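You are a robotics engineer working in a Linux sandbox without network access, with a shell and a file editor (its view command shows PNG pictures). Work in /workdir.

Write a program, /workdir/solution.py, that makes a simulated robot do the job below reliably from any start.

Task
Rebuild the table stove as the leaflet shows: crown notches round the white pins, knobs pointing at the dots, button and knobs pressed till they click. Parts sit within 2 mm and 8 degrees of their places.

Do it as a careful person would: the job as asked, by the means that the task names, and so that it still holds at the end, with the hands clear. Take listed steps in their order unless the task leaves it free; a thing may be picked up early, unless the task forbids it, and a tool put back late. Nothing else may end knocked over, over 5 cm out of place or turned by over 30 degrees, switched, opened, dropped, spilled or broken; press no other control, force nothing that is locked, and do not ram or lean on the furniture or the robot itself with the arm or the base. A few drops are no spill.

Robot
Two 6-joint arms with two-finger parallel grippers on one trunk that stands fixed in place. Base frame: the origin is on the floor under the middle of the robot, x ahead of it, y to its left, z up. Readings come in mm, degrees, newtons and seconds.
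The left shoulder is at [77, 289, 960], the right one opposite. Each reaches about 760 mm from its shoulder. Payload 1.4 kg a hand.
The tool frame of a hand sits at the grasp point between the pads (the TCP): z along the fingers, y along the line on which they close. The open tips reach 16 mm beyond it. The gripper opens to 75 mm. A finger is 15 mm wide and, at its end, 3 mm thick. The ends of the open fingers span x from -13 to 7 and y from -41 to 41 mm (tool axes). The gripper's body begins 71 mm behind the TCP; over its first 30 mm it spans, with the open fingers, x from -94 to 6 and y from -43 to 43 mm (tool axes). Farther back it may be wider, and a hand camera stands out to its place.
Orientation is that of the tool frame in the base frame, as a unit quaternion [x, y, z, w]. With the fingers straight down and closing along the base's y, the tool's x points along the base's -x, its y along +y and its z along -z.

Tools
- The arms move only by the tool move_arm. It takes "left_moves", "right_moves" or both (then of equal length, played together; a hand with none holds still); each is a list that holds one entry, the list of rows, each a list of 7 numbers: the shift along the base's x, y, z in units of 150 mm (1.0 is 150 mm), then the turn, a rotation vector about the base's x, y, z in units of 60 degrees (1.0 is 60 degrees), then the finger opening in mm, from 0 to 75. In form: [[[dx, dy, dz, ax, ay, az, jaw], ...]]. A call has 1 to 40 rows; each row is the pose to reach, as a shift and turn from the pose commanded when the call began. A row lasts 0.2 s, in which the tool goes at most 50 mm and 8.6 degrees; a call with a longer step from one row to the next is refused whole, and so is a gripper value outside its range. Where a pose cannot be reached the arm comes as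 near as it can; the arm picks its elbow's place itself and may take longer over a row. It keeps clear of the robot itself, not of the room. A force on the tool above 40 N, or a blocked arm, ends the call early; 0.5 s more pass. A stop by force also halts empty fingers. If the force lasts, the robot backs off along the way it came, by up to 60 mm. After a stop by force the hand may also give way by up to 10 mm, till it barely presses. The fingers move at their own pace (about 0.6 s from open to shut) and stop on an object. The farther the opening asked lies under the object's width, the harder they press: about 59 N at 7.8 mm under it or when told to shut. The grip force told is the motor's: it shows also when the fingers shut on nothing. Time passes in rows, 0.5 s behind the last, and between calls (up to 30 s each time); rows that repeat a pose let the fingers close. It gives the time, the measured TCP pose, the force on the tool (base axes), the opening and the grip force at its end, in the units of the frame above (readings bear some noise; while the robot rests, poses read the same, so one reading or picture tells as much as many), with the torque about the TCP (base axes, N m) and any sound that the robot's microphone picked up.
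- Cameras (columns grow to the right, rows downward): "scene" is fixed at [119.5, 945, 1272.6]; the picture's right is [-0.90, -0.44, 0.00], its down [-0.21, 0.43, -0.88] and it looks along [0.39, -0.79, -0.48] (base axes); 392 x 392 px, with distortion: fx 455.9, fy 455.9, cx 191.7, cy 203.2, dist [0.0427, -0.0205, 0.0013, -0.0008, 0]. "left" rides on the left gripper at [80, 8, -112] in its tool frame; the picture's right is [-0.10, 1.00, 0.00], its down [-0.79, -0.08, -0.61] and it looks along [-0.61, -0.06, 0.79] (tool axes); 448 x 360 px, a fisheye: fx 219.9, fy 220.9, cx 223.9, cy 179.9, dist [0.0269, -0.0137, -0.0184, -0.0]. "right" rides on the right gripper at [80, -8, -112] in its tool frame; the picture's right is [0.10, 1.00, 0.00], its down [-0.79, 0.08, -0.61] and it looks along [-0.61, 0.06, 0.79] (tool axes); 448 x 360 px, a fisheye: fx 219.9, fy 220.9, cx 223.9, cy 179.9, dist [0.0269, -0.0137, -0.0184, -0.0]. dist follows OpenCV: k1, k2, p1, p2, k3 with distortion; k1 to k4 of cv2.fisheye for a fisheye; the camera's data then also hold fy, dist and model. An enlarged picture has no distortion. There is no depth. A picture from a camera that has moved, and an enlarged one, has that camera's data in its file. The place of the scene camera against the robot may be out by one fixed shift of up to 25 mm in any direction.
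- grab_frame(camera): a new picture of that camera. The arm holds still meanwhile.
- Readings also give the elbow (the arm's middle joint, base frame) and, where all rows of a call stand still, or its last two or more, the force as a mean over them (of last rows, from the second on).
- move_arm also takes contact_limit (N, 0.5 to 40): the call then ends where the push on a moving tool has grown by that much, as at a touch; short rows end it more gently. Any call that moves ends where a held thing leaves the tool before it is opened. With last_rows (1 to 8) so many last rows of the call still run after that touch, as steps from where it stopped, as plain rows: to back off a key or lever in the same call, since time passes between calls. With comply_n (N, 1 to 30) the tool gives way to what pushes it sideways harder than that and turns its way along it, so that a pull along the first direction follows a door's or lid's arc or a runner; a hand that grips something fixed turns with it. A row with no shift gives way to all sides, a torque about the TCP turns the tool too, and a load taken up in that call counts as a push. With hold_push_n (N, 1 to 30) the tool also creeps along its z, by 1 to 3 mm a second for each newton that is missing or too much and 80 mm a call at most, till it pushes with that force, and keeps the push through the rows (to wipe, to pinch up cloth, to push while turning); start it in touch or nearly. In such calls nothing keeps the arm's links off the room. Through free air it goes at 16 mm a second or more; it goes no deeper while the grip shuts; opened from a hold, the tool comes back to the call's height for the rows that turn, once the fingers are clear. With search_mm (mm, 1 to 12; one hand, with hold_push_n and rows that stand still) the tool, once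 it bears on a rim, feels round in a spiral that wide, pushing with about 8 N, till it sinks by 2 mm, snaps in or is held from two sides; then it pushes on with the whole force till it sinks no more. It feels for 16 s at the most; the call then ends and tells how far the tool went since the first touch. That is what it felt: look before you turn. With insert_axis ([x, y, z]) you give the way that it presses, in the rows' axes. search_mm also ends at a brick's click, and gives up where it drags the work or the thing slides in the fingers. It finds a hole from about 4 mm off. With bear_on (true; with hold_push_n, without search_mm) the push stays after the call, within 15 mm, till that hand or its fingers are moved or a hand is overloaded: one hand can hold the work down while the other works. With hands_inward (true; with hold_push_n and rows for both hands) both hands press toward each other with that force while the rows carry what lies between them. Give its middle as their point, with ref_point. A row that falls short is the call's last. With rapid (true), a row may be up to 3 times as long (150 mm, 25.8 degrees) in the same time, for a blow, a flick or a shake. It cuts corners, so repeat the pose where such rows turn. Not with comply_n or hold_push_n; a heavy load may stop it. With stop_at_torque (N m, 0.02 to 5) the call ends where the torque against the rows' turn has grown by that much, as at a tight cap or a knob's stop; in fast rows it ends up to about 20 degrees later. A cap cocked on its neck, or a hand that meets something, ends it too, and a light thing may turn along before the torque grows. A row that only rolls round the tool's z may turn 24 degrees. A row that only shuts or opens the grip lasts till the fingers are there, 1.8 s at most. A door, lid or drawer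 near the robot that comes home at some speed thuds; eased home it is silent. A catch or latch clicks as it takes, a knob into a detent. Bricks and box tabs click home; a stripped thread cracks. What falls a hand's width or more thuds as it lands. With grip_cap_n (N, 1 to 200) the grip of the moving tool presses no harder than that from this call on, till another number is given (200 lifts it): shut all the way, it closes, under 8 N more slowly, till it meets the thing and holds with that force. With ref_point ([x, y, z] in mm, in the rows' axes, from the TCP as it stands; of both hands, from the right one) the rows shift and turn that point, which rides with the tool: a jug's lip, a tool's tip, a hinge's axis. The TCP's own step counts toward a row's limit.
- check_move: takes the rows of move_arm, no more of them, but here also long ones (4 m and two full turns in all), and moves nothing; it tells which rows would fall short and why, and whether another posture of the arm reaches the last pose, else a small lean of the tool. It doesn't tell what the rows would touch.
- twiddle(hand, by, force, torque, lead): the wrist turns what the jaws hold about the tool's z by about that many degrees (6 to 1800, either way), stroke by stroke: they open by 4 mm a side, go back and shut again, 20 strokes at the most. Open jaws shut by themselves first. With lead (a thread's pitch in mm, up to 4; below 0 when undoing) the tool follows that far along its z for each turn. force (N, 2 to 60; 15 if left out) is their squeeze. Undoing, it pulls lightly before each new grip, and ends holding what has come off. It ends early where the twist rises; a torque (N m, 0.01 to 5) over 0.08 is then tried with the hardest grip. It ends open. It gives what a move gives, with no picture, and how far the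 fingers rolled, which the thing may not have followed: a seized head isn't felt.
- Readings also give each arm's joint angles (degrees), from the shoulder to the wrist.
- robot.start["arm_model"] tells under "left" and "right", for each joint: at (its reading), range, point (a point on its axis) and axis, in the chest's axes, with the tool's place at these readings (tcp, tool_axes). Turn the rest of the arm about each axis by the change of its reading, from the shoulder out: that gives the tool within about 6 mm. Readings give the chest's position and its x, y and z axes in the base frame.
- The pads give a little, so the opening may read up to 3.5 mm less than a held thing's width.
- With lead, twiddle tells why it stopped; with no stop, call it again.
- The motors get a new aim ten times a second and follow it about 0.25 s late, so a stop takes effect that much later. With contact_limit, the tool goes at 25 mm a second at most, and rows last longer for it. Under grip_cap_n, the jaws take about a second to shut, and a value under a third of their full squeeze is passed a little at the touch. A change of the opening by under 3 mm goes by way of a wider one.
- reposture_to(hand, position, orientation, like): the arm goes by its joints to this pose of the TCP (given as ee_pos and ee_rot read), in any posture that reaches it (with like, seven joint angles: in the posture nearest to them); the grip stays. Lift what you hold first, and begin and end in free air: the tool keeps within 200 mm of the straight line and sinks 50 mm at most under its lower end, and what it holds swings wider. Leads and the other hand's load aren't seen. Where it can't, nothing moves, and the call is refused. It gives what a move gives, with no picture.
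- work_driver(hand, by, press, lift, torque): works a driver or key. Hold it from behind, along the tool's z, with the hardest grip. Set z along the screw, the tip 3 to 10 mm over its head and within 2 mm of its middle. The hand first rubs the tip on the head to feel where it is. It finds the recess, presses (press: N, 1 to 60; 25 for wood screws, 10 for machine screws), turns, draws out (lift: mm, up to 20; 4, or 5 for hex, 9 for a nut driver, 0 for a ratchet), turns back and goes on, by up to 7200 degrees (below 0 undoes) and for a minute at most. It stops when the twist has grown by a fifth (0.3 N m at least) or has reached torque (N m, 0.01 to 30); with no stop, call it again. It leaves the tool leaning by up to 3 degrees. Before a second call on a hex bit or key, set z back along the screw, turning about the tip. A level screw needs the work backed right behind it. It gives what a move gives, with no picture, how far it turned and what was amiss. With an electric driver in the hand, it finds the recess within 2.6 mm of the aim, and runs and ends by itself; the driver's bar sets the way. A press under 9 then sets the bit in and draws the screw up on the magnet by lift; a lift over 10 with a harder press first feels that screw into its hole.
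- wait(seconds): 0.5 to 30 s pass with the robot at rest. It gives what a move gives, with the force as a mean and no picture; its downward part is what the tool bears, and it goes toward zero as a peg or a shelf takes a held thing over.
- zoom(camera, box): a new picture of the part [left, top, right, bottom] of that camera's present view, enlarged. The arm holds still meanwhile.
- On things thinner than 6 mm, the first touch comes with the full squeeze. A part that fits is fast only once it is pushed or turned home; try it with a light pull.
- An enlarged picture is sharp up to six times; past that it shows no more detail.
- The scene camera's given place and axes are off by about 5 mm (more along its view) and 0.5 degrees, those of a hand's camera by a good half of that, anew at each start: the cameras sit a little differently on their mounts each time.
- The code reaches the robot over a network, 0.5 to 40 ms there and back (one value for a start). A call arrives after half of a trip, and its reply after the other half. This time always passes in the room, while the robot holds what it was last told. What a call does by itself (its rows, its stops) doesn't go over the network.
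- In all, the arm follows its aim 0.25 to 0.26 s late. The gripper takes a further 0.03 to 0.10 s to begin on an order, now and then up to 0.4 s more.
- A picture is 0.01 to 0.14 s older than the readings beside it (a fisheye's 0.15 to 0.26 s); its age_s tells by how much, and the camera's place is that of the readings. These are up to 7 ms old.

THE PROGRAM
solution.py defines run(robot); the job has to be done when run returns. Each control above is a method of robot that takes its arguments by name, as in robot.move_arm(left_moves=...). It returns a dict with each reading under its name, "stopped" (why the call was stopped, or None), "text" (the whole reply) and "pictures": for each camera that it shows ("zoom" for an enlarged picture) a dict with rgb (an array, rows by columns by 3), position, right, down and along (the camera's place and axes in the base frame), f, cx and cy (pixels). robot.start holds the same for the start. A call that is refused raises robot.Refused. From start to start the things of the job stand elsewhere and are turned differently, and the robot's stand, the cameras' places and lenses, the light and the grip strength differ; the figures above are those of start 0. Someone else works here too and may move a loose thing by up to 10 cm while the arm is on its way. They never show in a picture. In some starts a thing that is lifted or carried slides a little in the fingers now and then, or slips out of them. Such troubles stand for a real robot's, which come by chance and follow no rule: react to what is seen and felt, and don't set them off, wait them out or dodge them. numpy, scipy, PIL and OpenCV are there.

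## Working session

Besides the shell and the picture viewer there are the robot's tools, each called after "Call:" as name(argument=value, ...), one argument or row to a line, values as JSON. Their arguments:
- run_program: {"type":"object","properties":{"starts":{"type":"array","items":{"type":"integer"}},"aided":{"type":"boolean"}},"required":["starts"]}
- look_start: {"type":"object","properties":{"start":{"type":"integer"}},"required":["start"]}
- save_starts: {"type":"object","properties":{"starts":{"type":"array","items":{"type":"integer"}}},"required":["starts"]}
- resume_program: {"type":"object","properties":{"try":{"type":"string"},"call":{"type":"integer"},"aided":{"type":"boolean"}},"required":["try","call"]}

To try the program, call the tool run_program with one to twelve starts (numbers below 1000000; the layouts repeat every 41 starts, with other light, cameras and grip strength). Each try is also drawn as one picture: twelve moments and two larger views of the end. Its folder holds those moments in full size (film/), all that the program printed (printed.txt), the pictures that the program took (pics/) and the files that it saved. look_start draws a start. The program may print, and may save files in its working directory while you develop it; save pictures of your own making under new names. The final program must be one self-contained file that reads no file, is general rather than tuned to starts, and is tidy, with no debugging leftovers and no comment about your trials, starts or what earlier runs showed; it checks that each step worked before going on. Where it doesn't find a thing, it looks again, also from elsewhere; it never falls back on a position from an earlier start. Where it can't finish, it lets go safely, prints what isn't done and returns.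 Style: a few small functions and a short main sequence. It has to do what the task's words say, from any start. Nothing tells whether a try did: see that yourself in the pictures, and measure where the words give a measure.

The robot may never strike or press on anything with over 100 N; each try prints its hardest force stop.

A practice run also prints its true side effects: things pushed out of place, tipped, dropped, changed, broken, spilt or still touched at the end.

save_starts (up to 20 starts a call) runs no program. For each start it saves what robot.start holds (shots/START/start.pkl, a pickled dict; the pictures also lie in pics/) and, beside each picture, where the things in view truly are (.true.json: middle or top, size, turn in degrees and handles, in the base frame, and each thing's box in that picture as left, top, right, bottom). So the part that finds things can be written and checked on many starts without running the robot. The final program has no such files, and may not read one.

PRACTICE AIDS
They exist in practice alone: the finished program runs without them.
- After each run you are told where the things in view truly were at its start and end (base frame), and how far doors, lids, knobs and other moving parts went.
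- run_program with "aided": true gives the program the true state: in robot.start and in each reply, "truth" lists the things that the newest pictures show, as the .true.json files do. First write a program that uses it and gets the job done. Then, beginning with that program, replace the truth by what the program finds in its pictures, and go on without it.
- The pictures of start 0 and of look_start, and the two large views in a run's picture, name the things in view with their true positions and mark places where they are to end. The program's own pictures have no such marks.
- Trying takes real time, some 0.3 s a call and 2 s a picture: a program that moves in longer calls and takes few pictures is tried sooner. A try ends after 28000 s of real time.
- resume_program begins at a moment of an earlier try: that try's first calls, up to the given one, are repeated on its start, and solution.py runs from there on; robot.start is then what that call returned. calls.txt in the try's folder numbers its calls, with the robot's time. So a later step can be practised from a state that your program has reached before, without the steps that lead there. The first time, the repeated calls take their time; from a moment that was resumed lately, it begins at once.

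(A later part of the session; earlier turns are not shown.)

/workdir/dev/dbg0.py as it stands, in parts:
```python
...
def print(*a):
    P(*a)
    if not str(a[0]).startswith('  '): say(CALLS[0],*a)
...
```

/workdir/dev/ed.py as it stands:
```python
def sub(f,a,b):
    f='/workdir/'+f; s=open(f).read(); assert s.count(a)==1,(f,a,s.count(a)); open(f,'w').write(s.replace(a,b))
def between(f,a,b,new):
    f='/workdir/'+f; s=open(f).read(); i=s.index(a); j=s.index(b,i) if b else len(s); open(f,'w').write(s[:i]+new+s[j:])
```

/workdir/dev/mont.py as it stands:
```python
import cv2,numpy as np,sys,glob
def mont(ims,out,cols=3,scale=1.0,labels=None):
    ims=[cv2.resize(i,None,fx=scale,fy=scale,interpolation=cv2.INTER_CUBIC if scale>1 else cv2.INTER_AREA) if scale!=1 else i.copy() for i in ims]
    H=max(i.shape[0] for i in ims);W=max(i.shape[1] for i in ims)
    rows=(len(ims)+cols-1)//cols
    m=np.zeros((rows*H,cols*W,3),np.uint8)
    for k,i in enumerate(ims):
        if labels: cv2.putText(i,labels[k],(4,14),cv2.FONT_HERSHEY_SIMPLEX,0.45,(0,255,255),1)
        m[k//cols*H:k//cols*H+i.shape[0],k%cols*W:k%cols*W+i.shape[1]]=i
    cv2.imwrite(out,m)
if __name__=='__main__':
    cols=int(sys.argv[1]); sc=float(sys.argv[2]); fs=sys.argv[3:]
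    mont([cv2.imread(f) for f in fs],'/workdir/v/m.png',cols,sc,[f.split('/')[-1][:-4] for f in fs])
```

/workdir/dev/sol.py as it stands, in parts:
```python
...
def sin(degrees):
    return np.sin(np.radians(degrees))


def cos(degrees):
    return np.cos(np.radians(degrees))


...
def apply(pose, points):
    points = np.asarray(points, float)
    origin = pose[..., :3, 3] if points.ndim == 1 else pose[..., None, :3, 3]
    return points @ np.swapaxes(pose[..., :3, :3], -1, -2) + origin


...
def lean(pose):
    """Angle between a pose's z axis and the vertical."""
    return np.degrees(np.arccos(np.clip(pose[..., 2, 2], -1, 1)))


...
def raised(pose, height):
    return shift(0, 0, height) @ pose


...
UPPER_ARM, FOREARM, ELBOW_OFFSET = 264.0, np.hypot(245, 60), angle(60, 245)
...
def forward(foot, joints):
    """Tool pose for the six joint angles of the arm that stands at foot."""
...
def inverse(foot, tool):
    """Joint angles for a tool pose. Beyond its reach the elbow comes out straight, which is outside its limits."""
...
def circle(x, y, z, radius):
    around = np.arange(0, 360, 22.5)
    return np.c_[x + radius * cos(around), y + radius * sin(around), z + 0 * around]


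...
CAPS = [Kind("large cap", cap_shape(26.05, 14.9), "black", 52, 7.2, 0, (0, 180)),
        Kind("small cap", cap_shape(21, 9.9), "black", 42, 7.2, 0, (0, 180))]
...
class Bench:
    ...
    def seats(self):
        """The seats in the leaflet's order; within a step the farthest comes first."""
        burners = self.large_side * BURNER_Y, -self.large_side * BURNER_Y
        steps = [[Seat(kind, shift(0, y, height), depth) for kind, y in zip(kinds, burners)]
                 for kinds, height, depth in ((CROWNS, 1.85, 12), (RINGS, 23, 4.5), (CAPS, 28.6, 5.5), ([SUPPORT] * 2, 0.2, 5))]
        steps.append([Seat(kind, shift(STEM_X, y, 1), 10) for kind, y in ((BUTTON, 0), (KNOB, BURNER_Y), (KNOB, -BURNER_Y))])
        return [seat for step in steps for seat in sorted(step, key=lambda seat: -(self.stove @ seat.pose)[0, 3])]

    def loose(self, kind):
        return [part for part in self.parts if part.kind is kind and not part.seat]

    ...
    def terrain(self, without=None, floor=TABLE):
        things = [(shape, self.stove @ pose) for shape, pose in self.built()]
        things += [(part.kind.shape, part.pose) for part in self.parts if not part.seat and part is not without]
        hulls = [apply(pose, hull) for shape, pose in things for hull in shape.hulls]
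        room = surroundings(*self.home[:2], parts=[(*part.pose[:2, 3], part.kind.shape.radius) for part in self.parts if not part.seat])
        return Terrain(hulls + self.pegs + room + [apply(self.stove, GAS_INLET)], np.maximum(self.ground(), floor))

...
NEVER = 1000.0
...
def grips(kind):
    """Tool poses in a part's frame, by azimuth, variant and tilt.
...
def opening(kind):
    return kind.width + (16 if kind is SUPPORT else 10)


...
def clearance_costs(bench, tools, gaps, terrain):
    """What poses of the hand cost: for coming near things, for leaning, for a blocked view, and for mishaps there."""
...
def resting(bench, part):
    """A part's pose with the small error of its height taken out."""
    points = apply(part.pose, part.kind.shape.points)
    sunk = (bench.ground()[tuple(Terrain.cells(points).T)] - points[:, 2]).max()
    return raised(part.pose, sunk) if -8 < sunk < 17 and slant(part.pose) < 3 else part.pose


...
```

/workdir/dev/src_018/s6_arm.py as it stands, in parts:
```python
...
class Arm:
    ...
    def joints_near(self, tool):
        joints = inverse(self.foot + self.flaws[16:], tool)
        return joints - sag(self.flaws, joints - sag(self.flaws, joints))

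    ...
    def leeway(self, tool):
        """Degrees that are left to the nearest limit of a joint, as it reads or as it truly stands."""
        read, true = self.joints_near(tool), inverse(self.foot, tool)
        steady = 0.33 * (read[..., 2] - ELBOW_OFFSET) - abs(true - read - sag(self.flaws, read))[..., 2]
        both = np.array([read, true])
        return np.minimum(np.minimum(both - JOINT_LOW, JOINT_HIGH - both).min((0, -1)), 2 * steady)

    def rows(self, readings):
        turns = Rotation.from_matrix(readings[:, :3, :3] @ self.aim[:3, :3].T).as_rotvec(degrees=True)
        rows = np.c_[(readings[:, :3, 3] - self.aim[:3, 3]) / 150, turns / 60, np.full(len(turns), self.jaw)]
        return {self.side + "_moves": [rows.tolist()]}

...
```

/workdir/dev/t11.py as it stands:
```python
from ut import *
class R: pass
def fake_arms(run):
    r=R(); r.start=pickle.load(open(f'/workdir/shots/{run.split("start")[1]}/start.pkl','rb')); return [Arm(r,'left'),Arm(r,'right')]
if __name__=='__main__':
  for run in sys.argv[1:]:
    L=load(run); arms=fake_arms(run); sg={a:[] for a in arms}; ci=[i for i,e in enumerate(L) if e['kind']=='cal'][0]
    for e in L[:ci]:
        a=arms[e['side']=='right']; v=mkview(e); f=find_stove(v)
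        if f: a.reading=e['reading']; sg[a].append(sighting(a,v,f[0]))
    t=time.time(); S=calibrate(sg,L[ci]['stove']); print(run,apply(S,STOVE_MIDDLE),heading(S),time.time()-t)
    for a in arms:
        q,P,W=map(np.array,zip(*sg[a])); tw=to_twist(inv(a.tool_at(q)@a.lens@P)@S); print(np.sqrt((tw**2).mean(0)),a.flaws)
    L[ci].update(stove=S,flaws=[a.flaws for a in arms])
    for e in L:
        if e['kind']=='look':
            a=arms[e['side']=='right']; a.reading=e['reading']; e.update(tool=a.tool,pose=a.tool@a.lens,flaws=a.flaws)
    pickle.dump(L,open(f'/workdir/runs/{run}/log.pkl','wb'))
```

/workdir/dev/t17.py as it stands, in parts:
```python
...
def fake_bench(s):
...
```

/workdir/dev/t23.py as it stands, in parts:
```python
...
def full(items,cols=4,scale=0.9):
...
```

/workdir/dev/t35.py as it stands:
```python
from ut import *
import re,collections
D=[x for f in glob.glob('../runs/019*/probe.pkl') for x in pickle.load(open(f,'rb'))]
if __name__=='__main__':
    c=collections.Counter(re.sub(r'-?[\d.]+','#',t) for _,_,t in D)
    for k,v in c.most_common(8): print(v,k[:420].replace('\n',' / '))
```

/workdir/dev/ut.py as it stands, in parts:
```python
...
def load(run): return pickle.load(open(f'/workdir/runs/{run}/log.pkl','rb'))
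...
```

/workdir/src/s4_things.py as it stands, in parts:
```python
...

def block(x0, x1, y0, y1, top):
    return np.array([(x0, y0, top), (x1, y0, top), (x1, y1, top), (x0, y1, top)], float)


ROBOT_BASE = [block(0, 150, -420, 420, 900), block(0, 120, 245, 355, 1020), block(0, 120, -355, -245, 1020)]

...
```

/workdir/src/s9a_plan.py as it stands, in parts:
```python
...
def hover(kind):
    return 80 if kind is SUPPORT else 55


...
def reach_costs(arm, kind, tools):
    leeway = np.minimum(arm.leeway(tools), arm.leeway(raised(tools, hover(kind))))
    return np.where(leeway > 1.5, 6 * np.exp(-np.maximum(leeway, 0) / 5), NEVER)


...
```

```bash
cd /workdir/dev; cat > t36.py <<'E'
from t35 import *
foot={'left':np.array([60,300,960.]),'right':np.array([60,-300,960.])}
S=np.array([d[0] for d in D]); R=np.array([d[1] for d in D]); Tx=[d[2] for d in D]
J=np.array([inverse(foot[s],r) for s,r in zip(S,R)])
ok=np.array(['every row' in t for t in Tx]); body=np.array(["robot's body" in t and 'row 2 (' in t and 'row 1' not in t for t in Tx]); lim=np.array(['at its end' in t for t in Tx])
if __name__=='__main__':
    print(ok.sum(),body.sum(),lim.sum(),len(D))
    c=collections.Counter(re.sub(r'short by.*','',t)[:150] for t,o,b in zip(Tx,ok,body) if not o and not b)
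    for k,v in c.most_common(12): print(v,k)
    print('ok joints min',J[ok].min(0),'max',J[ok].max(0))
    for i in np.nonzero(lim)[0][:14]: print(S[i],J[i].round(),Tx[i][25:170])
E
python3 t36.py
```

```text
791 357 48 1200
10 left hand would fall short: row 1, 2 (row 1: joint 4 at its end (1 is at the shoulder); 
9 left hand would fall short: row 1 (row 1: joint 4 at its end (1 is at the shoulder); 
8 right hand would fall short: row 1 (row 1: joint 4 at its end (1 is at the shoulder); 
8 right hand would fall short: row 1, 2 (row 1: joint 6 at its end (1 is at the shoulder); 
7 right hand would fall short: row 1, 2 (row 1: joint 4 at its end (1 is at the shoulder); 
6 left hand would fall short: row 1, 2 (row 1: joint 6 at its end (1 is at the shoulder); 
1 right hand would fall short: row 2 (row 2: the arm would meet the other arm; 
1 right hand would fall short: row 1, 2 (row 1: the arm would meet the robot's body; 
1 left hand would fall short: row 2 (row 2: the arm would meet the other arm; 
1 left hand would fall short: row 1, 2 (row 1: the arm would meet the robot's body; 
ok joints min [ -92.46  -23.4    36.3   -35.88  -47.18 -110.94] max [ 94.6   75.1  164.25  81.44  51.31 111.56]
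left [ -31.   19.  145.   11.  -34. -102.] t: row 1 (row 1: joint 4 at its end (1 is at the shoulder); short by 228.0 mm and 56.0 degrees; another posture of the arm reaches the last pose)
left [ -48.   39.  113.   19.  -41. -105.] t: row 1 (row 1: joint 4 at its end (1 is at the shoulder); short by 325.0 mm and 55.0 degrees; another posture of the arm reaches the last pose)
left [ 74.  40. 163. -23. -46. -93.] t: row 1, 2 (row 1: joint 4 at its end (1 is at the shoulder); short by 207.0 mm and 103.0 degrees; no clear posture reaches the last pose from h
left [ 24.  30. 126.  18.  34.  96.] t: row 1 (row 1: joint 4 at its end (1 is at the shoulder); short by 203.0 mm and 57.0 degrees; another posture of the arm reaches the last pose)
left [ 15.  31. 147.   4.  37.  82.] t: row 1 (row 1: joint 4 at its end (1 is at the shoulder); short by 167.0 mm and 52.0 degrees; another posture of the arm reaches the last pose)
left [-47.  73.  55.  52. -46. -93.] t: row 1, 2 (row 1: joint 4 at its end (1 is at the shoulder); short by 332.0 mm and 52.0 degrees; another posture of the arm reaches the last po
right [ 45.  39. 113.  18.  33. 106.] rt: row 1 (row 1: joint 4 at its end (1 is at the shoulder); short by 247.0 mm and 44.0 degrees; another posture of the arm reaches the last pose
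right [-12.  40. 134.  18. -42. -69.] rt: row 1 (row 1: joint 4 at its end (1 is at the shoulder); short by 161.0 mm and 48.0 degrees; another posture of the arm reaches the last pose
right [ -26.   21.  160.  -13.  -34. -109.] rt: row 1, 2 (row 1: joint 4 at its end (1 is at the shoulder); short by 220.0 mm and 67.0 degrees; no clear posture reaches the last pose from h
left [-18.  39. 122.  35. -44. -63.] t: row 1 (row 1: joint 4 at its end (1 is at the shoulder); short by 178.0 mm and 43.0 degrees; another posture of the arm reaches the last pose)
left [-91.  27. 116.  29.  21. 105.] t: row 1, 2 (row 1: joint 6 at its end (1 is at the shoulder); short by 217.0 mm and 82.0 degrees; no clear posture reaches the last pose from he
left [-81.  76.  43.  49.  29. 110.] t: row 1, 2 (row 1: joint 6 at its end (1 is at the shoulder); short by 186.0 mm and 83.0 degrees; no clear posture reaches the last pose from he
left [-78.  62.  53.  64.  -7. 104.] t: row 1, 2 (row 1: joint 6 at its end (1 is at the shoulder); short by 217.0 mm and 93.0 degrees; no clear posture reaches the last pose from he
left [-71.  35. 135.  -0.  38. 103.] t: row 1, 2 (row 1: joint 4 at its end (1 is at the shoulder); short by 162.0 mm and 85.0 degrees; no clear posture reaches the last pose from he
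```

```bash
cd /workdir/dev; cat > t37.py <<'E'
from t36 import *
use=ok|body
def arm_pts(s,j,r):
    f=foot[s]; sw,sh,el,wr,yaw,roll=j
    fo,pi=sh+el-ELBOW_OFFSET,sh+el+wr-90
    def P(o,u): return f+np.array([o*cos(sw),o*sin(sw),u])
    e=(20+UPPER_ARM*sin(sh),UPPER_ARM*cos(sh)); w=(e[0]+FOREARM*sin(fo),e[1]+FOREARM*cos(fo)); w2=(w[0]+74.2*cos(pi),w[1]-74.2*sin(pi))
    return dict(elbow=P(*e),wrist=P(*w),w2=P(*w2),cam=apply(r,[80,0,-112]),body=apply(r,[-44,0,-90]),tcp=r[:3,3],bfar=apply(r,[-94,0,-80]))
A=[arm_pts(s,j,r) for s,j,r in zip(S,J,R)]
import matplotlib; matplotlib.use('Agg'); import matplotlib.pyplot as plt
fig,ax=plt.subplots(2,4,figsize=(20,10))
for a,k in zip(ax.T,('wrist','w2','cam','body')):
    p=np.array([x[k] for x in A])
    for m,c in ((ok,'g'),(body,'r')):
        a[0].scatter(p[m,0],p[m,2],c=c,s=8); a[1].scatter(p[m,0],abs(p[m,1]),c=c,s=8)
    a[0].set_title(k+' x,z'); a[1].set_title(k+' x,|y|')
plt.tight_layout(); plt.savefig('../v/m.png',dpi=70)
E
python3 t37.py 2>&1 | tail -3
```

```text
    import matplotlib; matplotlib.use('Agg'); import matplotlib.pyplot as plt
    ^^^^^^^^^^^^^^^^^
ModuleNotFoundError: No module named 'matplotlib'
```

View /workdir/start0/pics/000_scene.png

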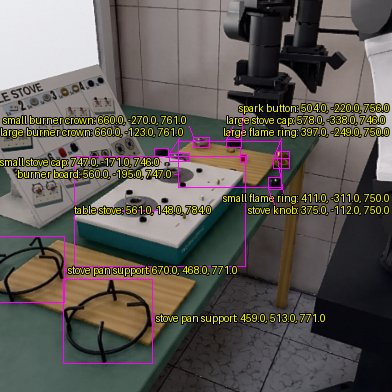

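```bash
cd /workdir/dev; python3 - <<'E'
s=open('t37.py').read(); s=s[:s.index('import matplotlib')]
s+='''
def plot(p,m1,m2,xr,yr,title):
    im=np.full((420,420,3),255,np.uint8)
    for v in range(int(xr[0]//50+1)*50,int(xr[1]),50):
        u=int((v-xr[0])/(xr[1]-xr[0])*420); cv2.line(im,(u,0),(u,420),(220,220,220)); cv2.putText(im,str(v),(u,415),0,.35,(0,0,0))
    for v in range(int(yr[0]//50+1)*50,int(yr[1]),50):
        u=420-int((v-yr[0])/(yr[1]-yr[0])*420); cv2.line(im,(0,u),(420,u),(220,220,220)); cv2.putText(im,str(v),(0,u),0,.35,(0,0,0))
    for m,c in ((m1,(0,160,0)),(m2,(0,0,255))):
        for x,y in p[m]: cv2.circle(im,(int((x-xr[0])/(xr[1]-xr[0])*420),420-int((y-yr[0])/(yr[1]-yr[0])*420)),2,c,-1)
    cv2.putText(im,title,(150,15),0,.5,(0,0,0)); return im
if __name__=='__main__':
    cols=[]
    for k in ('wrist','w2','cam','body'):
        p=np.array([x[k] for x in A]); q=p.copy(); q[:,1]*=np.where(S=='left',1,-1)
        cols.append(np.vstack([plot(p[:,[0,2]],ok,body,(-50,450),(750,1150),k+' xz'),plot(q[:,:2],ok,body,(-50,450),(-400,750),k+' xy')]))
    cv2.imwrite('../v/m.png',np.hstack(cols))
'''
open('t37.py','w').write(s)
E
python3 t37.py
```

```text
(no output)
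```

View /workdir/v/m.png

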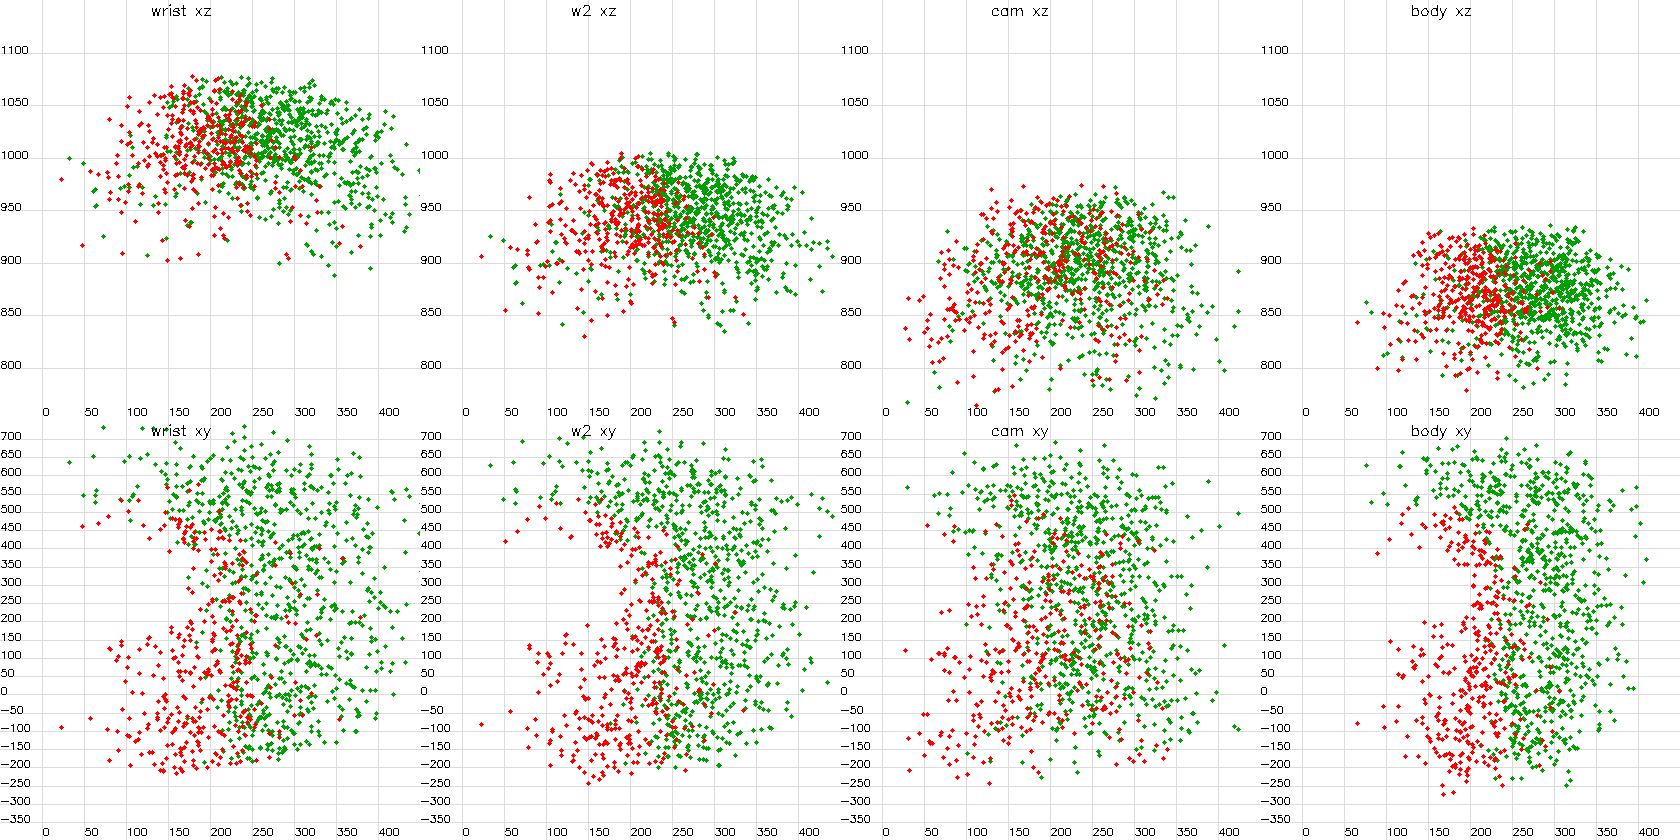

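```bash
cd /workdir/dev; cat > t38.py <<'E'
from t37 import *
from scipy.optimize import minimize
Ru=R[use]; yv=np.where(body[use],1.,-1.)
def dist(p,box):
    x0,y0,zt,zb=box
    d=np.stack([p[...,0]-x0,abs(p[...,1])-y0,np.maximum(p[...,2]-zt,zb-p[...,2])],-1)
    return norm(np.maximum(d,0),axis=-1)+np.minimum(d.max(-1),0)
def model(x,Rs):
    sp=x[4:].reshape(-1,4)
    return (dist(apply(Rs,sp[:,:3]),x[:4])-sp[:,3])
def loss(x,t):
    d=model(x,Ru); m=-t*np.log(np.exp(-d/t).sum(1)+1e-300)
    return np.logaddexp(0,yv*m/t).sum()*t/5+((x[0]-150)/20)**2*.1
if __name__=='__main__':
  rng=np.random.default_rng(0)
  for n in (1,2,3,4):
    best=None
    for it in range(8):
        sp=np.c_[rng.uniform(-70,40,n),rng.uniform(-30,30,n),rng.uniform(-180,-40,n),rng.uniform(40,80,n)]
        x=np.r_[150,420,900,700,sp.ravel()]
        for t in (8,3): x=minimize(loss,x,args=(t,),method='BFGS',options=dict(maxiter=150)).x
        l=loss(x,3)
        if best is None or l<best[0]: best=(l,x)
    x=best[1]; m=model(x,Ru).min(1); print(n,'loss %.0f'%best[0],'errors',((m<0)!=(yv>0)).sum(),'worst miss %.0f'%m[yv>0].max(),'worst false %.0f'%m[yv<0].min(),x[:4].round(),x[4:].reshape(-1,4).round().tolist())
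E
time python3 t38.py
```

```text
1 loss 187 errors 81 worst miss 41 worst false -25 [123. 381. 840. 700.] [[-26.0, -2.0, -96.0, 124.0]]
2 loss 45 errors 32 worst miss 16 worst false -18 [139. 406. 829. 700.] [[99.0, -2.0, -117.0, 37.0], [-40.0, -3.0, -55.0, 99.0]]
3 loss 35 errors 22 worst miss 10 worst false -12 [142. 409. 835. 700.] [[-41.0, -6.0, -64.0, 94.0], [96.0, -2.0, -120.0, 34.0], [-15.0, 27.0, -12.0, 51.0]]
4 loss 29 errors 18 worst miss 7 worst false -6 [145. 413. 845. 700.] [[-44.0, -4.0, -74.0, 88.0], [0.0, -52.0, -28.0, 26.0], [-15.0, 29.0, -12.0, 46.0], [92.0, -2.0, -125.0, 31.0]]
real	1m41.826s
user	1m41.835s
sys	0m0.096s
```

```bash
cd /workdir/dev; cat > t39.py <<'E'
from t38 import *
def full(p): return np.r_[p[:3],700,p[3],0,p[4],p[5],p[6],0,p[7],p[8],p[9],p[12],p[10],p[11],p[9],-p[12],p[10],p[11]]
p=np.array([143,411,840,-43,-70,90,94,-122,33,-10,-18,40,35.])
for t in (5,3,2): p=minimize(lambda p:loss(full(p),t),p,method='BFGS').x
m=model(full(p),Ru).min(1); print(p.round(),((m<0)!=(yv>0)).sum(),np.sort(m[yv>0])[-6:].round(),np.sort(m[yv<0])[:6].round())
def full2(p): return np.r_[p[:3],700,p[3],0,p[4],p[5],p[6],0,p[7],p[8],p[9],0,p[10],p[11]]
p=np.array([143,411,840,-43,-70,90,94,-122,33,-10,-18,60.])
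for t in (5,3,2): p=minimize(lambda p:loss(full2(p),t),p,method='BFGS').x
m=model(full2(p),Ru).min(1); print(p.round(),((m<0)!=(yv>0)).sum(),np.sort(m[yv>0])[-6:].round(),np.sort(m[yv<0])[:6].round())
E
time python3 t39.py; cat t17.py
```

```text
[ 153.  416.  842.  -43.  -73.   82.   89. -118.   29.  -10.  -17.   32.   36.] 22 [ 2.  3.  3.  4.  6. 12.] [-12.  -5.  -5.  -4.  -4.  -4.]
[ 144.  411.  840.  -43.  -67.   92.   91. -123.   34.  -28.  -30.   74.] 31 [ 4.  4.  4.  4.  9. 10.] [-18. -14.  -6.  -5.  -5.  -5.]
# offline planning on the true layouts
from ut import *
from t13 import kind_of
from t11 import fake_arms
TR=pickle.load(open('truths.pkl','rb'))
def fake_bench(s):
    T=TR[s]; arms=fake_arms(f'start{s}'); st=[t for t in T if t['name']=='table stove'][0]
    for a in arms: a.flaws[0]=1e-6
    S=shift(*st['centre'][:2],STOVE_TOP)@turn('z',st['yaw']+90)@shift(17,0,0); b=Bench(arms,S,1)
    bb=[t for t in T if t['name']=='burner board'] or [dict(centre=[st['centre'][0]-25,st['centre'][1]-326],yaw=-90)]
    sb=[t for t in T if t['name']=='support board'] or [dict(centre=[st['centre'][0]-15,st['centre'][1]+300],yaw=-90)]
    for t,x,y in ((bb[0],145,110),(sb[0],160,85)):
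        P=shift(*t['centre'][:2],748)@turn('z',t['yaw']+90); b.boards.append(apply(P,block(-x,x,-y,y,0)))
        if x==145: b.pegs=[apply(P,circle(0,o,7.5,r)) for o,r in ((76,19),(-76,14))]
    G=Terrain(b.boards+b.pegs)
    for t in T:
        if any(w in t['name'] for w in('board','table','leaflet')): continue
        k=kind_of(t['name']); ds=np.arange(0,360,10.); P=shift(*t['centre'])@turn('z',ds)@turn('y',t['tilt'])@turn('z',t['yaw']+90-ds)@shift(*-k.shape.middle)
        pts=apply(P,k.shape.points); d=(G.heights[tuple(np.moveaxis(G.cells(pts),-1,0))]-pts[...,2]); P=P[np.clip(d,0,None).sum(1).argmin()]
        if t['tilt']>60 and s==27: P=shift(*t['centre'])@turn('z',90)@turn('y',90)@shift(*-k.shape.middle)
        b.parts.append(Part(k,P))
    return b
if __name__=='__main__':
  for s in map(int,sys.argv[1:]):
    b=fake_bench(s); out=[]; t=time.time()
    for seat in b.seats():
        txt=seat.kind.name.split()[-1][:4]+':'
        if not b.loose(seat.kind): continue
        for n in range(5):
            leg=min((plan(b,p,seat) for p in b.loose(seat.kind)),key=lambda l:l.cost)
            if leg.cost>=NEVER: txt+='FAIL'; b.parts.remove(b.loose(seat.kind)[0]); break
            txt+='%s%d/%d'%(leg.arm.side[0].upper(),180-lean(leg.grip),leg.cost)+{'seat':'','stop':'>','turn':'~'}[leg.way]; leg.part.pose=leg.goal
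            if leg.way=='seat': leg.part.seat=seat; break
        out.append(txt)
    print(s,' '.join(out),'%.0fs'%(time.time()-t),flush=True)
real	0m7.943s
user	0m8.005s
sys	0m0.116s
```

```bash
cd /workdir/dev; python3 t17.py 15 8 5 3 22 1 27 > o1.txt; python3 - <<'E'
from ed import *
sub('src/s6_arm.py','''    def rows(self, readings):''','''    def elbow_room(self, tool):
        """Millimetres that are left till the arm refuses to bring the hand any nearer to the robot's base."""
        x, y, z = np.moveaxis(apply(forward(self.foot, self.joints_near(tool)), HAND_BALLS[:, :3]), -1, 0)
        return (norm(np.maximum([x - 153, abs(y) - 416, z - 842], 0), axis=0) - HAND_BALLS[:, 3]).min(-1)

    def rows(self, readings):'''.replace('elbow_room','room'))
sub('src/s4_things.py','''def block(''','''HAND_BALLS = np.array([(-43, 0, -73, 82), (89, 0, -118, 29), (-10, 36, -17, 32), (-10, -36, -17, 32)])   # middle, radius


def block(''')
sub('src/s9a_plan.py','''    leeway = np.minimum(arm.leeway(tools), arm.leeway(raised(tools, hover(kind))))
''','''    leeway = np.min([arm.leeway(tools), arm.leeway(raised(tools, hover(kind))), arm.room(tools) / 3.5], 0)
''')
E
./build.sh dev/dbg0.py; cat o1.txt; echo;  python3 t17.py 15 8 5 3 22 1 27
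```

```text
15 crow:L20/1 crow:R5/0 ring:R35/3 ring:R50/3 cap:R30/7>L5/1 cap:R15/1 supp:L5/0 supp:L5/0 knob:L0/0 butt:R0/0 knob:R5/0 4s
8 crow:R15/1 crow:R5/3>L0/0 ring:L5/0 ring:R5/3>L5/0 cap:R30/1 cap:R5/4>L0/1 supp:L10/0 supp:L10/0 knob:R0/0 butt:R10/0 knob:R30/4>L5/0 9s
5 crow:L15/1 crow:R30/3 ring:L10/0 ring:L5/0 cap:R30/31>L0/0 cap:L24/5 supp:L0/0 supp:L10/0 butt:R5/3>L5/0 knob:L5/0 knob:L0/0 6s
3 crow:R15/1 crow:R50/9>L5/0 ring:R10/0 ring:R5/3>L5/0 cap:L15/1 cap:R5/3>L10/0 supp:L15/0 supp:L5/0 knob:R5/0 butt:R5/0 knob:L20/2 6s
22 crow:L25/2 crow:R5/3>L5/0 ring:L19/0 ring:L5/0 cap:L5/3 cap:R19/5>L0/1 supp:L5/0 supp:L10/0 butt:R5/3>L5/0 knob:L5/0 knob:L14/0 7s
1 crow:R25/2 crow:R10/3>L0/0 ring:R25/3 ring:R5/3>L5/0 cap:R24/4 cap:L19/1 supp:L10/0 supp:L20/1 knob:L5/0 butt:R54/15~L5/0 knob:L5/0 6s
27 crow:R25/2 crow:R19/5>L0/0 ring:R25/1 ring:L20/1 cap:L15/5 cap:L14/2 supp:L5/0 supp:L25/2 knob:R10/0 butt:R25/2 knob:R125/42~L59/15~L0/0 6s

15 crow:L20/1 crow:R5/0 ring:R35/3 ring:R50/4 cap:R30/10>L5/1 cap:R15/4 supp:L0/0 supp:L5/0 knob:L5/2 butt:R0/0 knob:R5/0 4s
8 crow:R15/1 crow:R5/3>L0/0 ring:L0/0 ring:R5/3>L5/0 cap:R20/1 cap:R5/4>L0/1 supp:L10/0 supp:L10/0 knob:R10/1 butt:R14/1 knob:R30/6>L0/0 12s
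5 crow:L15/1 crow:R30/3 ring:L10/0 ring:L5/0 cap:FAIL cap:L24/6 supp:L0/0 supp:L10/0 butt:R5/3>L5/0 knob:L5/0 knob:L0/0 5s
3 crow:R15/1 crow:R50/9>L0/0 ring:R10/0 ring:R5/3>L5/0 cap:R24/3 cap:R5/3>L10/0 supp:L15/0 supp:L5/0 knob:R14/1 butt:R5/0 knob:R19/4>L5/0 8s
22 crow:L25/2 crow:R5/3>L5/0 ring:L10/3 ring:L5/0 cap:L5/5 cap:R19/5>L0/1 supp:L5/0 supp:L10/0 butt:R5/3>L5/0 knob:L5/0 knob:L14/0 8s
1 crow:R25/2 crow:R10/3>L0/0 ring:R25/3 ring:R5/3>L5/0 cap:R24/4 cap:L19/1 supp:L10/0 supp:L20/1 knob:L5/0 butt:R54/15~L5/0 knob:L10/1 7s
27 crow:R25/2 crow:R19/5>L0/0 ring:R25/2 ring:L20/1 cap:R19/6 cap:L14/2 supp:L14/0 supp:L25/2 knob:R10/0 butt:R25/2 knob:R125/42~R54/16~L25/3 8s
```

```bash
cd /workdir/dev; cat > t40.py <<'E'
from t17 import *
s=int(sys.argv[1]); b=fake_bench(s)
print(b.home)
for p in b.parts: print(p.kind.name,p.pose[:3,3].round(),'%.0f'%lean(p.pose))
for seat in b.seats()[:4]:
    p=b.loose(seat.kind)[0]; p.seat=seat
for kind in CAPS:
    part=b.loose(kind)[0]; terrain=b.terrain(without=part); pose=resting(b,part); tools=pose@grips(kind)
    down=lean(tools)>102; T=tools[down]
    cl=clearance_costs(b,T,(kind.width,opening(kind)),terrain)
    for arm in b.arms:
        lw=np.minimum(arm.leeway(T),arm.leeway(raised(T,55))); rm=arm.room(T)
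        good=(cl<NEVER)&(lw>1.5)
        if good.any():
            i=np.argsort(-np.where(good,rm,-1e9))[:5]; print(kind.name,arm.side,good.sum(),[(round(rm[j]),round(lw[j]),round(cl[j]),round(180-lean(T[j]))) for j in i])
        good=(cl<NEVER)&(rm>0)
        if good.any():
            i=np.argsort(-np.where(good,lw,-1e9))[:3]; print('   by joints',[(round(rm[j]),round(lw[j]),round(cl[j]),round(180-lean(T[j])),arm.joints_near(T[j]).round().tolist()) for j in i])
E
python3 t40.py 5
```

```text
[384. 242. 802.]
large crown [481.  -1. 748.] 0
large flame ring [ 420. -100.  747.] 0
large cap [212. 145. 740.] 0
pan support [434. 599. 746.] 5
small crown [ 493. -197.  748.] 0
small flame ring [379.  16. 747.] 0
small cap [ 206. -109.  741.] 6
pan support [245. 548. 750.] 0
knob [300. -31. 748.] 0
knob [261. -92. 748.] 0
button [ 335. -252.  739.] 0
large cap right 1 [(-20, 4, 24, 30), (21, 15, 1000, 8), (6, 22, 1000, 0), (-4, 25, 1000, 8), (-14, 27, 1000, 14)]
small cap left 41 [(48, 7, 21, 28), (44, 7, 13, 29), (43, 16, 38, 33), (41, 19, 14, 28), (40, 12, 17, 23)]
   by joints [(30, 34, 8, 19, [-56.0, 52.0, 87.0, 42.0, -19.0, -78.0]), (32, 33, 33, 22, [-55.0, 53.0, 85.0, 43.0, -22.0, -76.0]), (32, 33, 7, 24, [-55.0, 54.0, 85.0, 44.0, -23.0, -75.0])]
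small cap right 79 [(51, 16, 24, 38), (50, 20, 24, 33), (48, 25, 21, 28), (46, 21, 22, 34), (44, 25, 13, 29)]
   by joints [(33, 40, 20, 18, [33.0, 31.0, 127.0, 32.0, 14.0, 49.0]), (27, 38, 27, 23, [28.0, 32.0, 130.0, 30.0, 20.0, 54.0]), (35, 37, 36, 23, [31.0, 35.0, 124.0, 36.0, 17.0, 47.0])]
```

```bash
cd /workdir/dev; cat > t41.py <<'E'
from t37 import *
x,y,z=np.moveaxis(apply(R,HAND_BALLS[:,:3]),-1,0); d=norm(np.maximum([x-153,abs(y)-416,z-842],0),axis=0)-HAND_BALLS[:,3]
m=(d[:,[0,2,3]].min(1)>8)
p=np.array([a['cam'] for a in A]); q=p.copy(); q[:,1]=abs(q[:,1]); mm=m&(q[:,1]<400)
im=np.hstack([plot(p[:,[0,2]],ok&mm,body&mm,(50,250),(780,980),'cam xz'),plot(q[:,:2],ok&m&(q[:,2]<880),body&m&(q[:,2]<880),(0,300),(0,600),'cam xy')])
sc=cv2.imread('../start0/pics/000_scene.png')
import json; c=json.load(open('../start0/pics/000_scene.json')); print(c)
cv2.imwrite('../v/m.png',np.hstack([im,cv2.resize(cv2.imread('../shots/5/pics/000_scene.png') if glob.glob('../shots/5/pics/000_scene.png') else sc,(420,420))]))
E
python3 t41.py; ls ../shots/5 ../shots/5/pics
```

```text
{'position': [119.5, 945.0, 1272.6], 'right': [-0.8965, -0.4431, 0.0], 'down': [-0.2114, 0.4278, -0.8788], 'along': [0.3894, -0.7878, -0.4772], 'f': 455.9, 'cx': 191.7, 'cy': 203.2, 'fy': 455.9, 'dist': [0.0427, -0.0205, 0.0013, -0.0008, 0], 'model': 'radial', 'age_s': 0.101}
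../shots/5:
pics
start.pkl

../shots/5/pics:
000_left.json
000_left.png
000_left.true.json
000_right.json
000_right.png
000_right.true.json
000_scene.json
000_scene.png
000_scene.true.json
```

View /workdir/v/m.png

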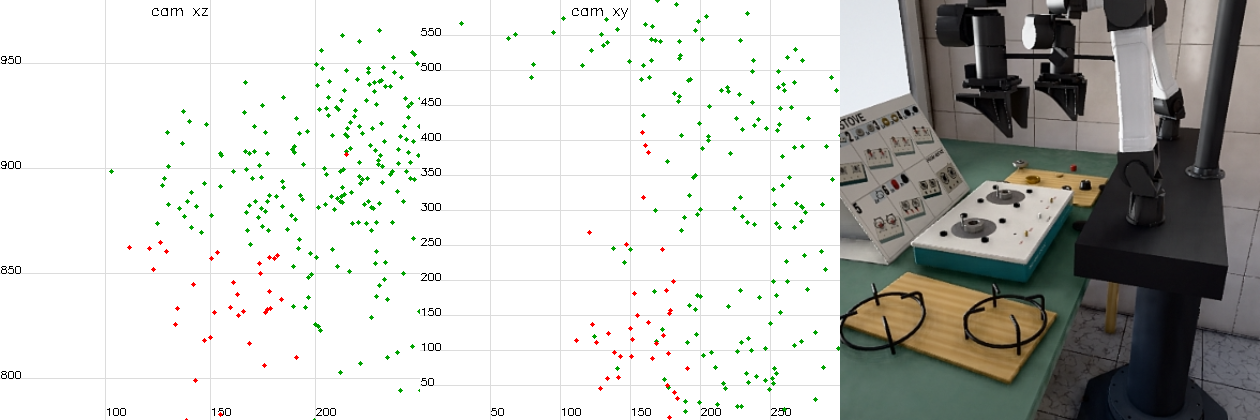

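```bash
cd /workdir/dev; cat > t42.py <<'E'
from ut import *
import json
c=json.load(open('../shots/5/pics/000_scene.json')); im=cv2.imread('../shots/5/pics/000_scene.png')
im=cv2.resize(np.clip(im*2.0,0,255).astype(np.uint8),None,fx=3,fy=3,interpolation=cv2.INTER_CUBIC)
Rm=np.array([c['right'],c['down'],c['along']]); K=np.array([[c['f'],0,c['cx']],[0,c['fy'],c['cy']],[0,0,1]])
def pr(p): return (cv2.projectPoints((np.array(p,float)-c['position'])@Rm.T,np.zeros(3),np.zeros(3),K,np.array(c['dist']))[0][:,0]+.5)*3
for (x0,x1,y,z),col in (((-60,150,410,842),(0,255,0)),((-60,140,420,893),(0,0,255))):
    cv2.polylines(im,[pr(block(x0,x1,-y,y,z)).astype(np.int32)],True,col,1)
for z in (842,893,960): cv2.circle(im,tuple(pr([(60,300,z)])[0].astype(int).tolist()),4,(255,0,255),-1)
cv2.imwrite('../v/m.png',im[250:950,500:])
E
python3 t42.py
```

```text
(no output)
```

View /workdir/v/m.png

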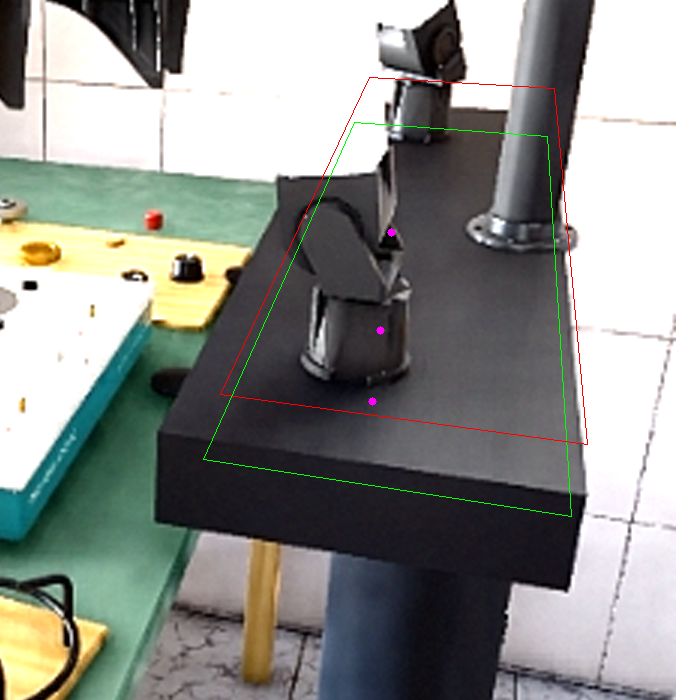

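```bash
cd /workdir/dev; cat > t43.py <<'E'
from ut import *
import json
acc=[[],[]]
for s in range(31):
    f=f'../shots/{s}/pics/000_scene'
    if not glob.glob(f+'.json'): continue
    c=json.load(open(f+'.json')); im=cv2.imread(f+'.png').astype(np.float32)
    Rm=np.array([c['right'],c['down'],c['along']]); K=np.array([[c['f'],0,c['cx']],[0,c['fy'],c['cy']],[0,0,1]])
    def pr(p): return cv2.projectPoints((p.reshape(-1,3)-c['position'])@Rm.T,np.zeros(3),np.zeros(3),K,np.array(c['dist']))[0].reshape(p.shape[:2]+(2,)).astype(np.float32)
    X,Z=np.meshgrid(np.arange(260,-100,-.6),np.arange(1000,700,-.6)); acc[0].append(cv2.remap(im,pr(np.stack([X,0*X+410,Z],-1)),None,cv2.INTER_LINEAR))
    X,Y=np.meshgrid(np.arange(260,-100,-.6),np.arange(200,500,.6)); acc[1].append(cv2.remap(im,pr(np.stack([X,Y,0*X+860],-1)),None,cv2.INTER_LINEAR))
o=[np.clip(np.median(a,0)*2.5,0,255).astype(np.uint8) for a in acc]
for im,vals,f in ((o[0],(800,842,860,893),lambda v:(1000-v)/.6),(o[1],(300,410),lambda v:(v-200)/.6)):
    for x in (60,150,165): cv2.line(im,(int((260-x)/.6),0),(int((260-x)/.6),499),(0,255,0))
    for v in vals: cv2.line(im,(0,int(f(v))),(599,int(f(v))),(0,0,255))
cv2.imwrite('../v/m.png',np.hstack(o)); print(len(acc[0]))
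E
python3 t43.py
```

```text
31
```

View /workdir/v/m.png

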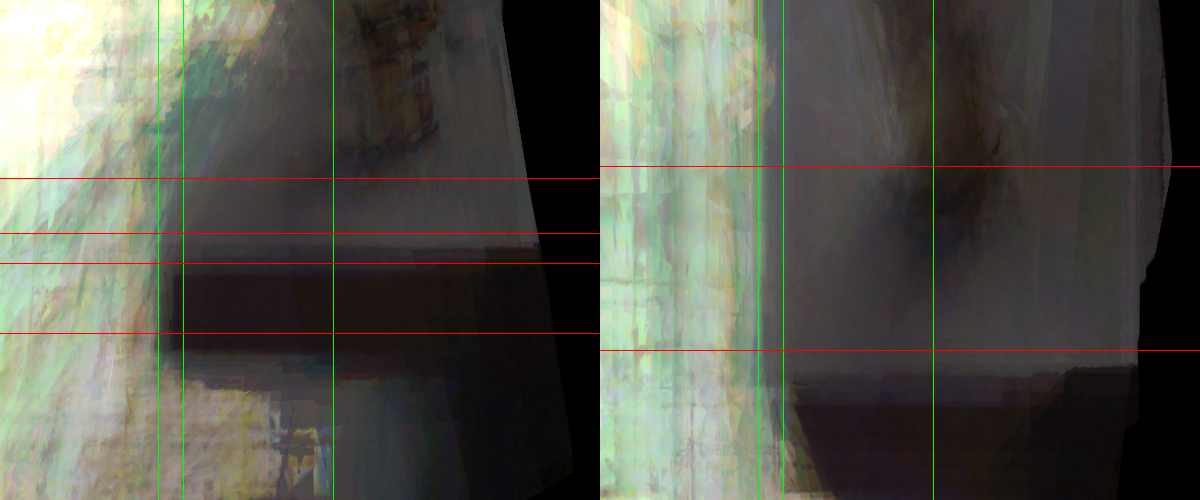

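```bash
cd /workdir/dev; python3 - <<'E'
from ed import *
sub('src/s4_things.py','block(0, 150, -420, 420, 900)','block(0, 160, -420, 420, 850)')
E
./build.sh dev/dbg0.py; python3 t40.py 5 | tail -7; nproc; (python3 t17.py 0 1 2 3 4 5 6 7 8 9 10 11 12 13 14 15 > o1.txt & python3 t17.py 16 17 18 19 20 21 22 23 24 25 26 27 28 29 30 > o2.txt; wait); cat o1.txt o2.txt
```

```text
button [ 335. -252.  739.] 0
large cap left 8 [(-2, 23, 11, 5), (-2, 24, 11, 5), (-2, 24, 11, 5), (-3, 22, 14, 7), (-3, 22, 14, 7)]
large cap right 12 [(-2, 24, 11, 5), (-2, 24, 11, 5), (-2, 24, 11, 5), (-3, 25, 14, 7), (-3, 25, 14, 7)]
small cap left 112 [(48, 7, 21, 28), (44, 7, 13, 29), (43, 16, 38, 33), (41, 19, 14, 28), (40, 12, 17, 23)]
   by joints [(27, 35, 3, 14, [-58.0, 50.0, 88.0, 41.0, -14.0, -80.0]), (24, 35, 21, 12, [-59.0, 49.0, 89.0, 41.0, -12.0, -80.0]), (30, 34, 26, 17, [-57.0, 51.0, 87.0, 42.0, -17.0, -78.0])]
small cap right 149 [(51, 16, 24, 38), (50, 20, 24, 33), (48, 25, 21, 28), (46, 21, 22, 34), (44, 25, 13, 29)]
   by joints [(7, 42, 9, 6, [53.0, 29.0, 125.0, 31.0, -4.0, 12.0]), (13, 42, 8, 5, [51.0, 28.0, 126.0, 30.0, -3.0, 19.0]), (16, 42, 0, 5, [48.0, 28.0, 126.0, 31.0, -1.0, 27.0])]
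2
0 crow:R40/10>L19/1 crow:R40/6 ring:R14/4>L19/1 ring:R5/7>L30/3 cap:R14/6>L19/2 cap:R52/19 supp:L20/1 supp:L35/4 butt:R10/3>L5/0 knob:L10/0 knob:R5/4>R19/1 16s
1 crow:R25/2 crow:R10/3>L0/0 ring:R25/3 ring:R5/3>L5/0 cap:R24/4 cap:L19/1 supp:L10/0 supp:L20/1 knob:L5/0 butt:R54/15~L5/0 knob:L10/1 11s
2 crow:R35/8>L10/0 crow:R14/4>L10/0 ring:R45/11>L10/0 ring:R5/3>L10/0 cap:R5/3>L10/0 cap:L10/0 supp:L10/1 supp:L40/6 butt:R5/3>L5/0 knob:L0/0 knob:L24/0 15s
3 crow:R15/1 crow:R50/9>L0/0 ring:R10/0 ring:R5/3>L5/0 cap:R24/3 cap:R5/3>L10/0 supp:L15/0 supp:L5/0 knob:R14/1 butt:R5/0 knob:R14/4>L5/0 10s
4 crow:R25/6>L14/0 crow:R30/3 ring:R5/4>L19/1 ring:R30/5 cap:L14/2 cap:R30/5 supp:L14/1 supp:L30/2 butt:R20/1 knob:R5/4>L14/1 knob:R14/0 11s
5 crow:L15/1 crow:R30/3 ring:L10/0 ring:L5/0 cap:FAIL cap:L19/3 supp:L0/0 supp:L10/0 butt:R5/3>L5/0 knob:L5/0 knob:L0/0 8s
6 crow:R35/9>L24/1 crow:R40/6 ring:L30/1 ring:R40/6 cap:R53/22>L24/2 cap:L40/7 supp:L20/1 supp:L40/6 knob:L30/3 butt:R10/3>L5/0 knob:R24/2 16s
7 crow:R14/4>L10/0 crow:R5/4>L10/0 ring:R45/11>L10/0 ring:R50/10 cap:L14/1 cap:R14/5>L20/2 supp:L10/0 supp:L30/3 knob:L19/0 butt:R5/3>L5/0 knob:R20/1 21s
8 crow:R15/1 crow:R5/3>L0/0 ring:L0/0 ring:R5/3>L5/0 cap:R20/1 cap:R5/4>L0/1 supp:L10/0 supp:L10/0 knob:R10/1 butt:R14/1 knob:R19/5>L5/0 17s
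9 crow:R35/9>L14/1 crow:R25/9>L35/3 ring:L14/1 ring:R5/7>L35/4 cap:R10/6>L14/2 cap:R40/7 supp:L20/1 supp:L25/2 butt:R30/4 knob:R5/3>L5/0 knob:R19/1 21s
10 crow:R40/4 ring:L5/0 ring:R30/6>L5/0 cap:R35/5 cap:L14/2 supp:L10/0 supp:L20/1 knob:R10/0 butt:R25/3 knob:L10/0 8s
11 crow:L0/3 crow:R5/3>L0/0 ring:R5/3>L5/0 ring:R35/4 cap:L5/5 cap:L24/1 supp:L5/0 supp:L20/1 butt:R5/3>L5/0 knob:L0/0 knob:L5/0 15s
12 crow:R5/3>L0/0 crow:R20/1 ring:R25/6>L5/0 ring:R25/2 cap:R19/4>L10/0 cap:L0/7 supp:L5/0 supp:L20/1 knob:L0/0 butt:R14/1 knob:R5/0 12s
13 crow:R19/6>L20/1 crow:R50/9 ring:R19/5>L19/1 ring:L30/3 cap:R19/6>L19/2 cap:R45/5 supp:L15/1 supp:L45/6 butt:R5/3>L5/0 knob:L20/1 knob:R14/2 17s
14 crow:R25/5>L0/0 crow:R54/16>L5/0 ring:R5/3>L5/0 ring:L5/4 cap:L24/4 cap:R10/5>L10/0 supp:L5/0 supp:L10/0 knob:L5/0 butt:R30/3 knob:L10/0 16s
15 crow:L20/1 crow:R5/0 ring:R35/3 ring:R40/2 cap:L24/6 cap:R15/4 supp:L0/0 supp:L5/0 knob:L5/2 butt:R0/0 knob:R5/0 5s
16 crow:R25/3 crow:R24/5>L10/0 ring:R30/3 ring:R5/3>L10/0 cap:R24/4 cap:L15/1 supp:L15/0 supp:L20/1 knob:R5/0 butt:R20/1 knob:L0/0 8s
17 crow:R10/4>L10/0 crow:R25/2 ring:L14/0 ring:R30/3 cap:R24/5>L5/1 cap:R30/4 supp:L10/0 supp:L25/2 butt:R19/1 knob:L5/0 knob:R5/0 9s
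18 crow:R35/4 crow:R19/5>L5/0 ring:R35/3 ring:R14/4>L14/0 cap:L24/3 cap:R50/17>L19/0 supp:L10/0 supp:L20/2 knob:R5/7>L35/4 butt:R5/6>L30/3 knob:L25/3 17s
19 crow:R35/12>L35/4 crow:R40/6 ring:R5/8>L35/4 ring:R40/3 cap:R10/10>L35/6 cap:R52/17 supp:L30/3 supp:L40/5 knob:L30/3 butt:R5/3>L10/0 knob:R0/3>L5/0 15s
20 crow:R45/14>L20/1 crow:R30/6>L10/0 ring:L14/1 ring:R5/3>L10/0 cap:R35/4 cap:L30/4 supp:L15/0 supp:L54/11 knob:R10/0 butt:R25/2 knob:L24/1 9s
21 crow:R20/2 crow:R14/4>L10/0 ring:R40/6 ring:R14/4>L10/0 cap:R19/2 cap:R5/4>L15/1 supp:L15/1 supp:L10/0 knob:R0/0 butt:R14/0 knob:R0/3>L10/0 10s
22 crow:L25/2 crow:R5/3>L5/0 ring:L5/3 ring:L5/0 cap:L5/5 cap:R19/5>L0/1 supp:L5/0 supp:L10/0 butt:R5/3>L5/0 knob:L5/0 knob:L14/0 13s
23 crow:R35/7>L0/0 crow:R24/1 ring:L5/0 ring:R19/1 cap:R25/5>L24/1 cap:R25/2 supp:L5/0 supp:L45/7 knob:L10/0 butt:R5/3>L10/0 knob:L20/2 12s
24 crow:R50/10 ring:R65/19>L19/1 ring:R5/7>L40/3 cap:L25/3 cap:R5/7>L35/4 supp:L20/2 supp:L25/2 knob:R5/3>L10/0 butt:R5/3>L10/0 knob:R0/3>L10/0 24s
25 crow:R14/9>L35/4 crow:R45/8 ring:R5/7>L30/3 ring:R45/8 cap:L35/4 cap:L40/7 supp:L25/2 supp:L45/7 knob:L35/3 butt:R14/4>L19/0 knob:R24/2 15s
26 crow:R10/4>L10/0 crow:R45/12>L14/1 ring:R10/3>L10/0 ring:L14/2 cap:L10/2 cap:R30/4 supp:L10/0 supp:L15/1 butt:R19/1 knob:L14/1 knob:R5/0 14s
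27 crow:R25/2 crow:R19/5>L0/0 ring:R25/2 ring:L20/1 cap:L10/5 cap:L14/2 supp:L14/0 supp:L25/2 knob:R10/0 butt:R25/2 knob:R125/42~R54/16~L25/3 15s
28 crow:L24/5>L5/0 crow:R30/7>L5/0 ring:L19/0 ring:L10/1 cap:L5/1 cap:R40/10>L15/1 supp:L10/0 supp:L40/5 knob:L5/0 butt:L24/1 knob:L5/0 15s
29 crow:L35/4 crow:R24/6>L5/0 ring:R5/3>L5/0 ring:R40/7 cap:R5/4>L0/1 cap:L25/3 supp:L10/0 supp:L30/2 butt:L19/1 knob:L10/0 knob:L0/0 12s
30 crow:R10/4>L5/0 crow:L30/3 ring:L10/0 ring:R10/4>L5/0 cap:R50/14>L10/0 cap:L5/2 supp:L15/0 supp:L40/5 knob:L30/3 butt:L35/5 knob:L5/6>L24/2 20s
```

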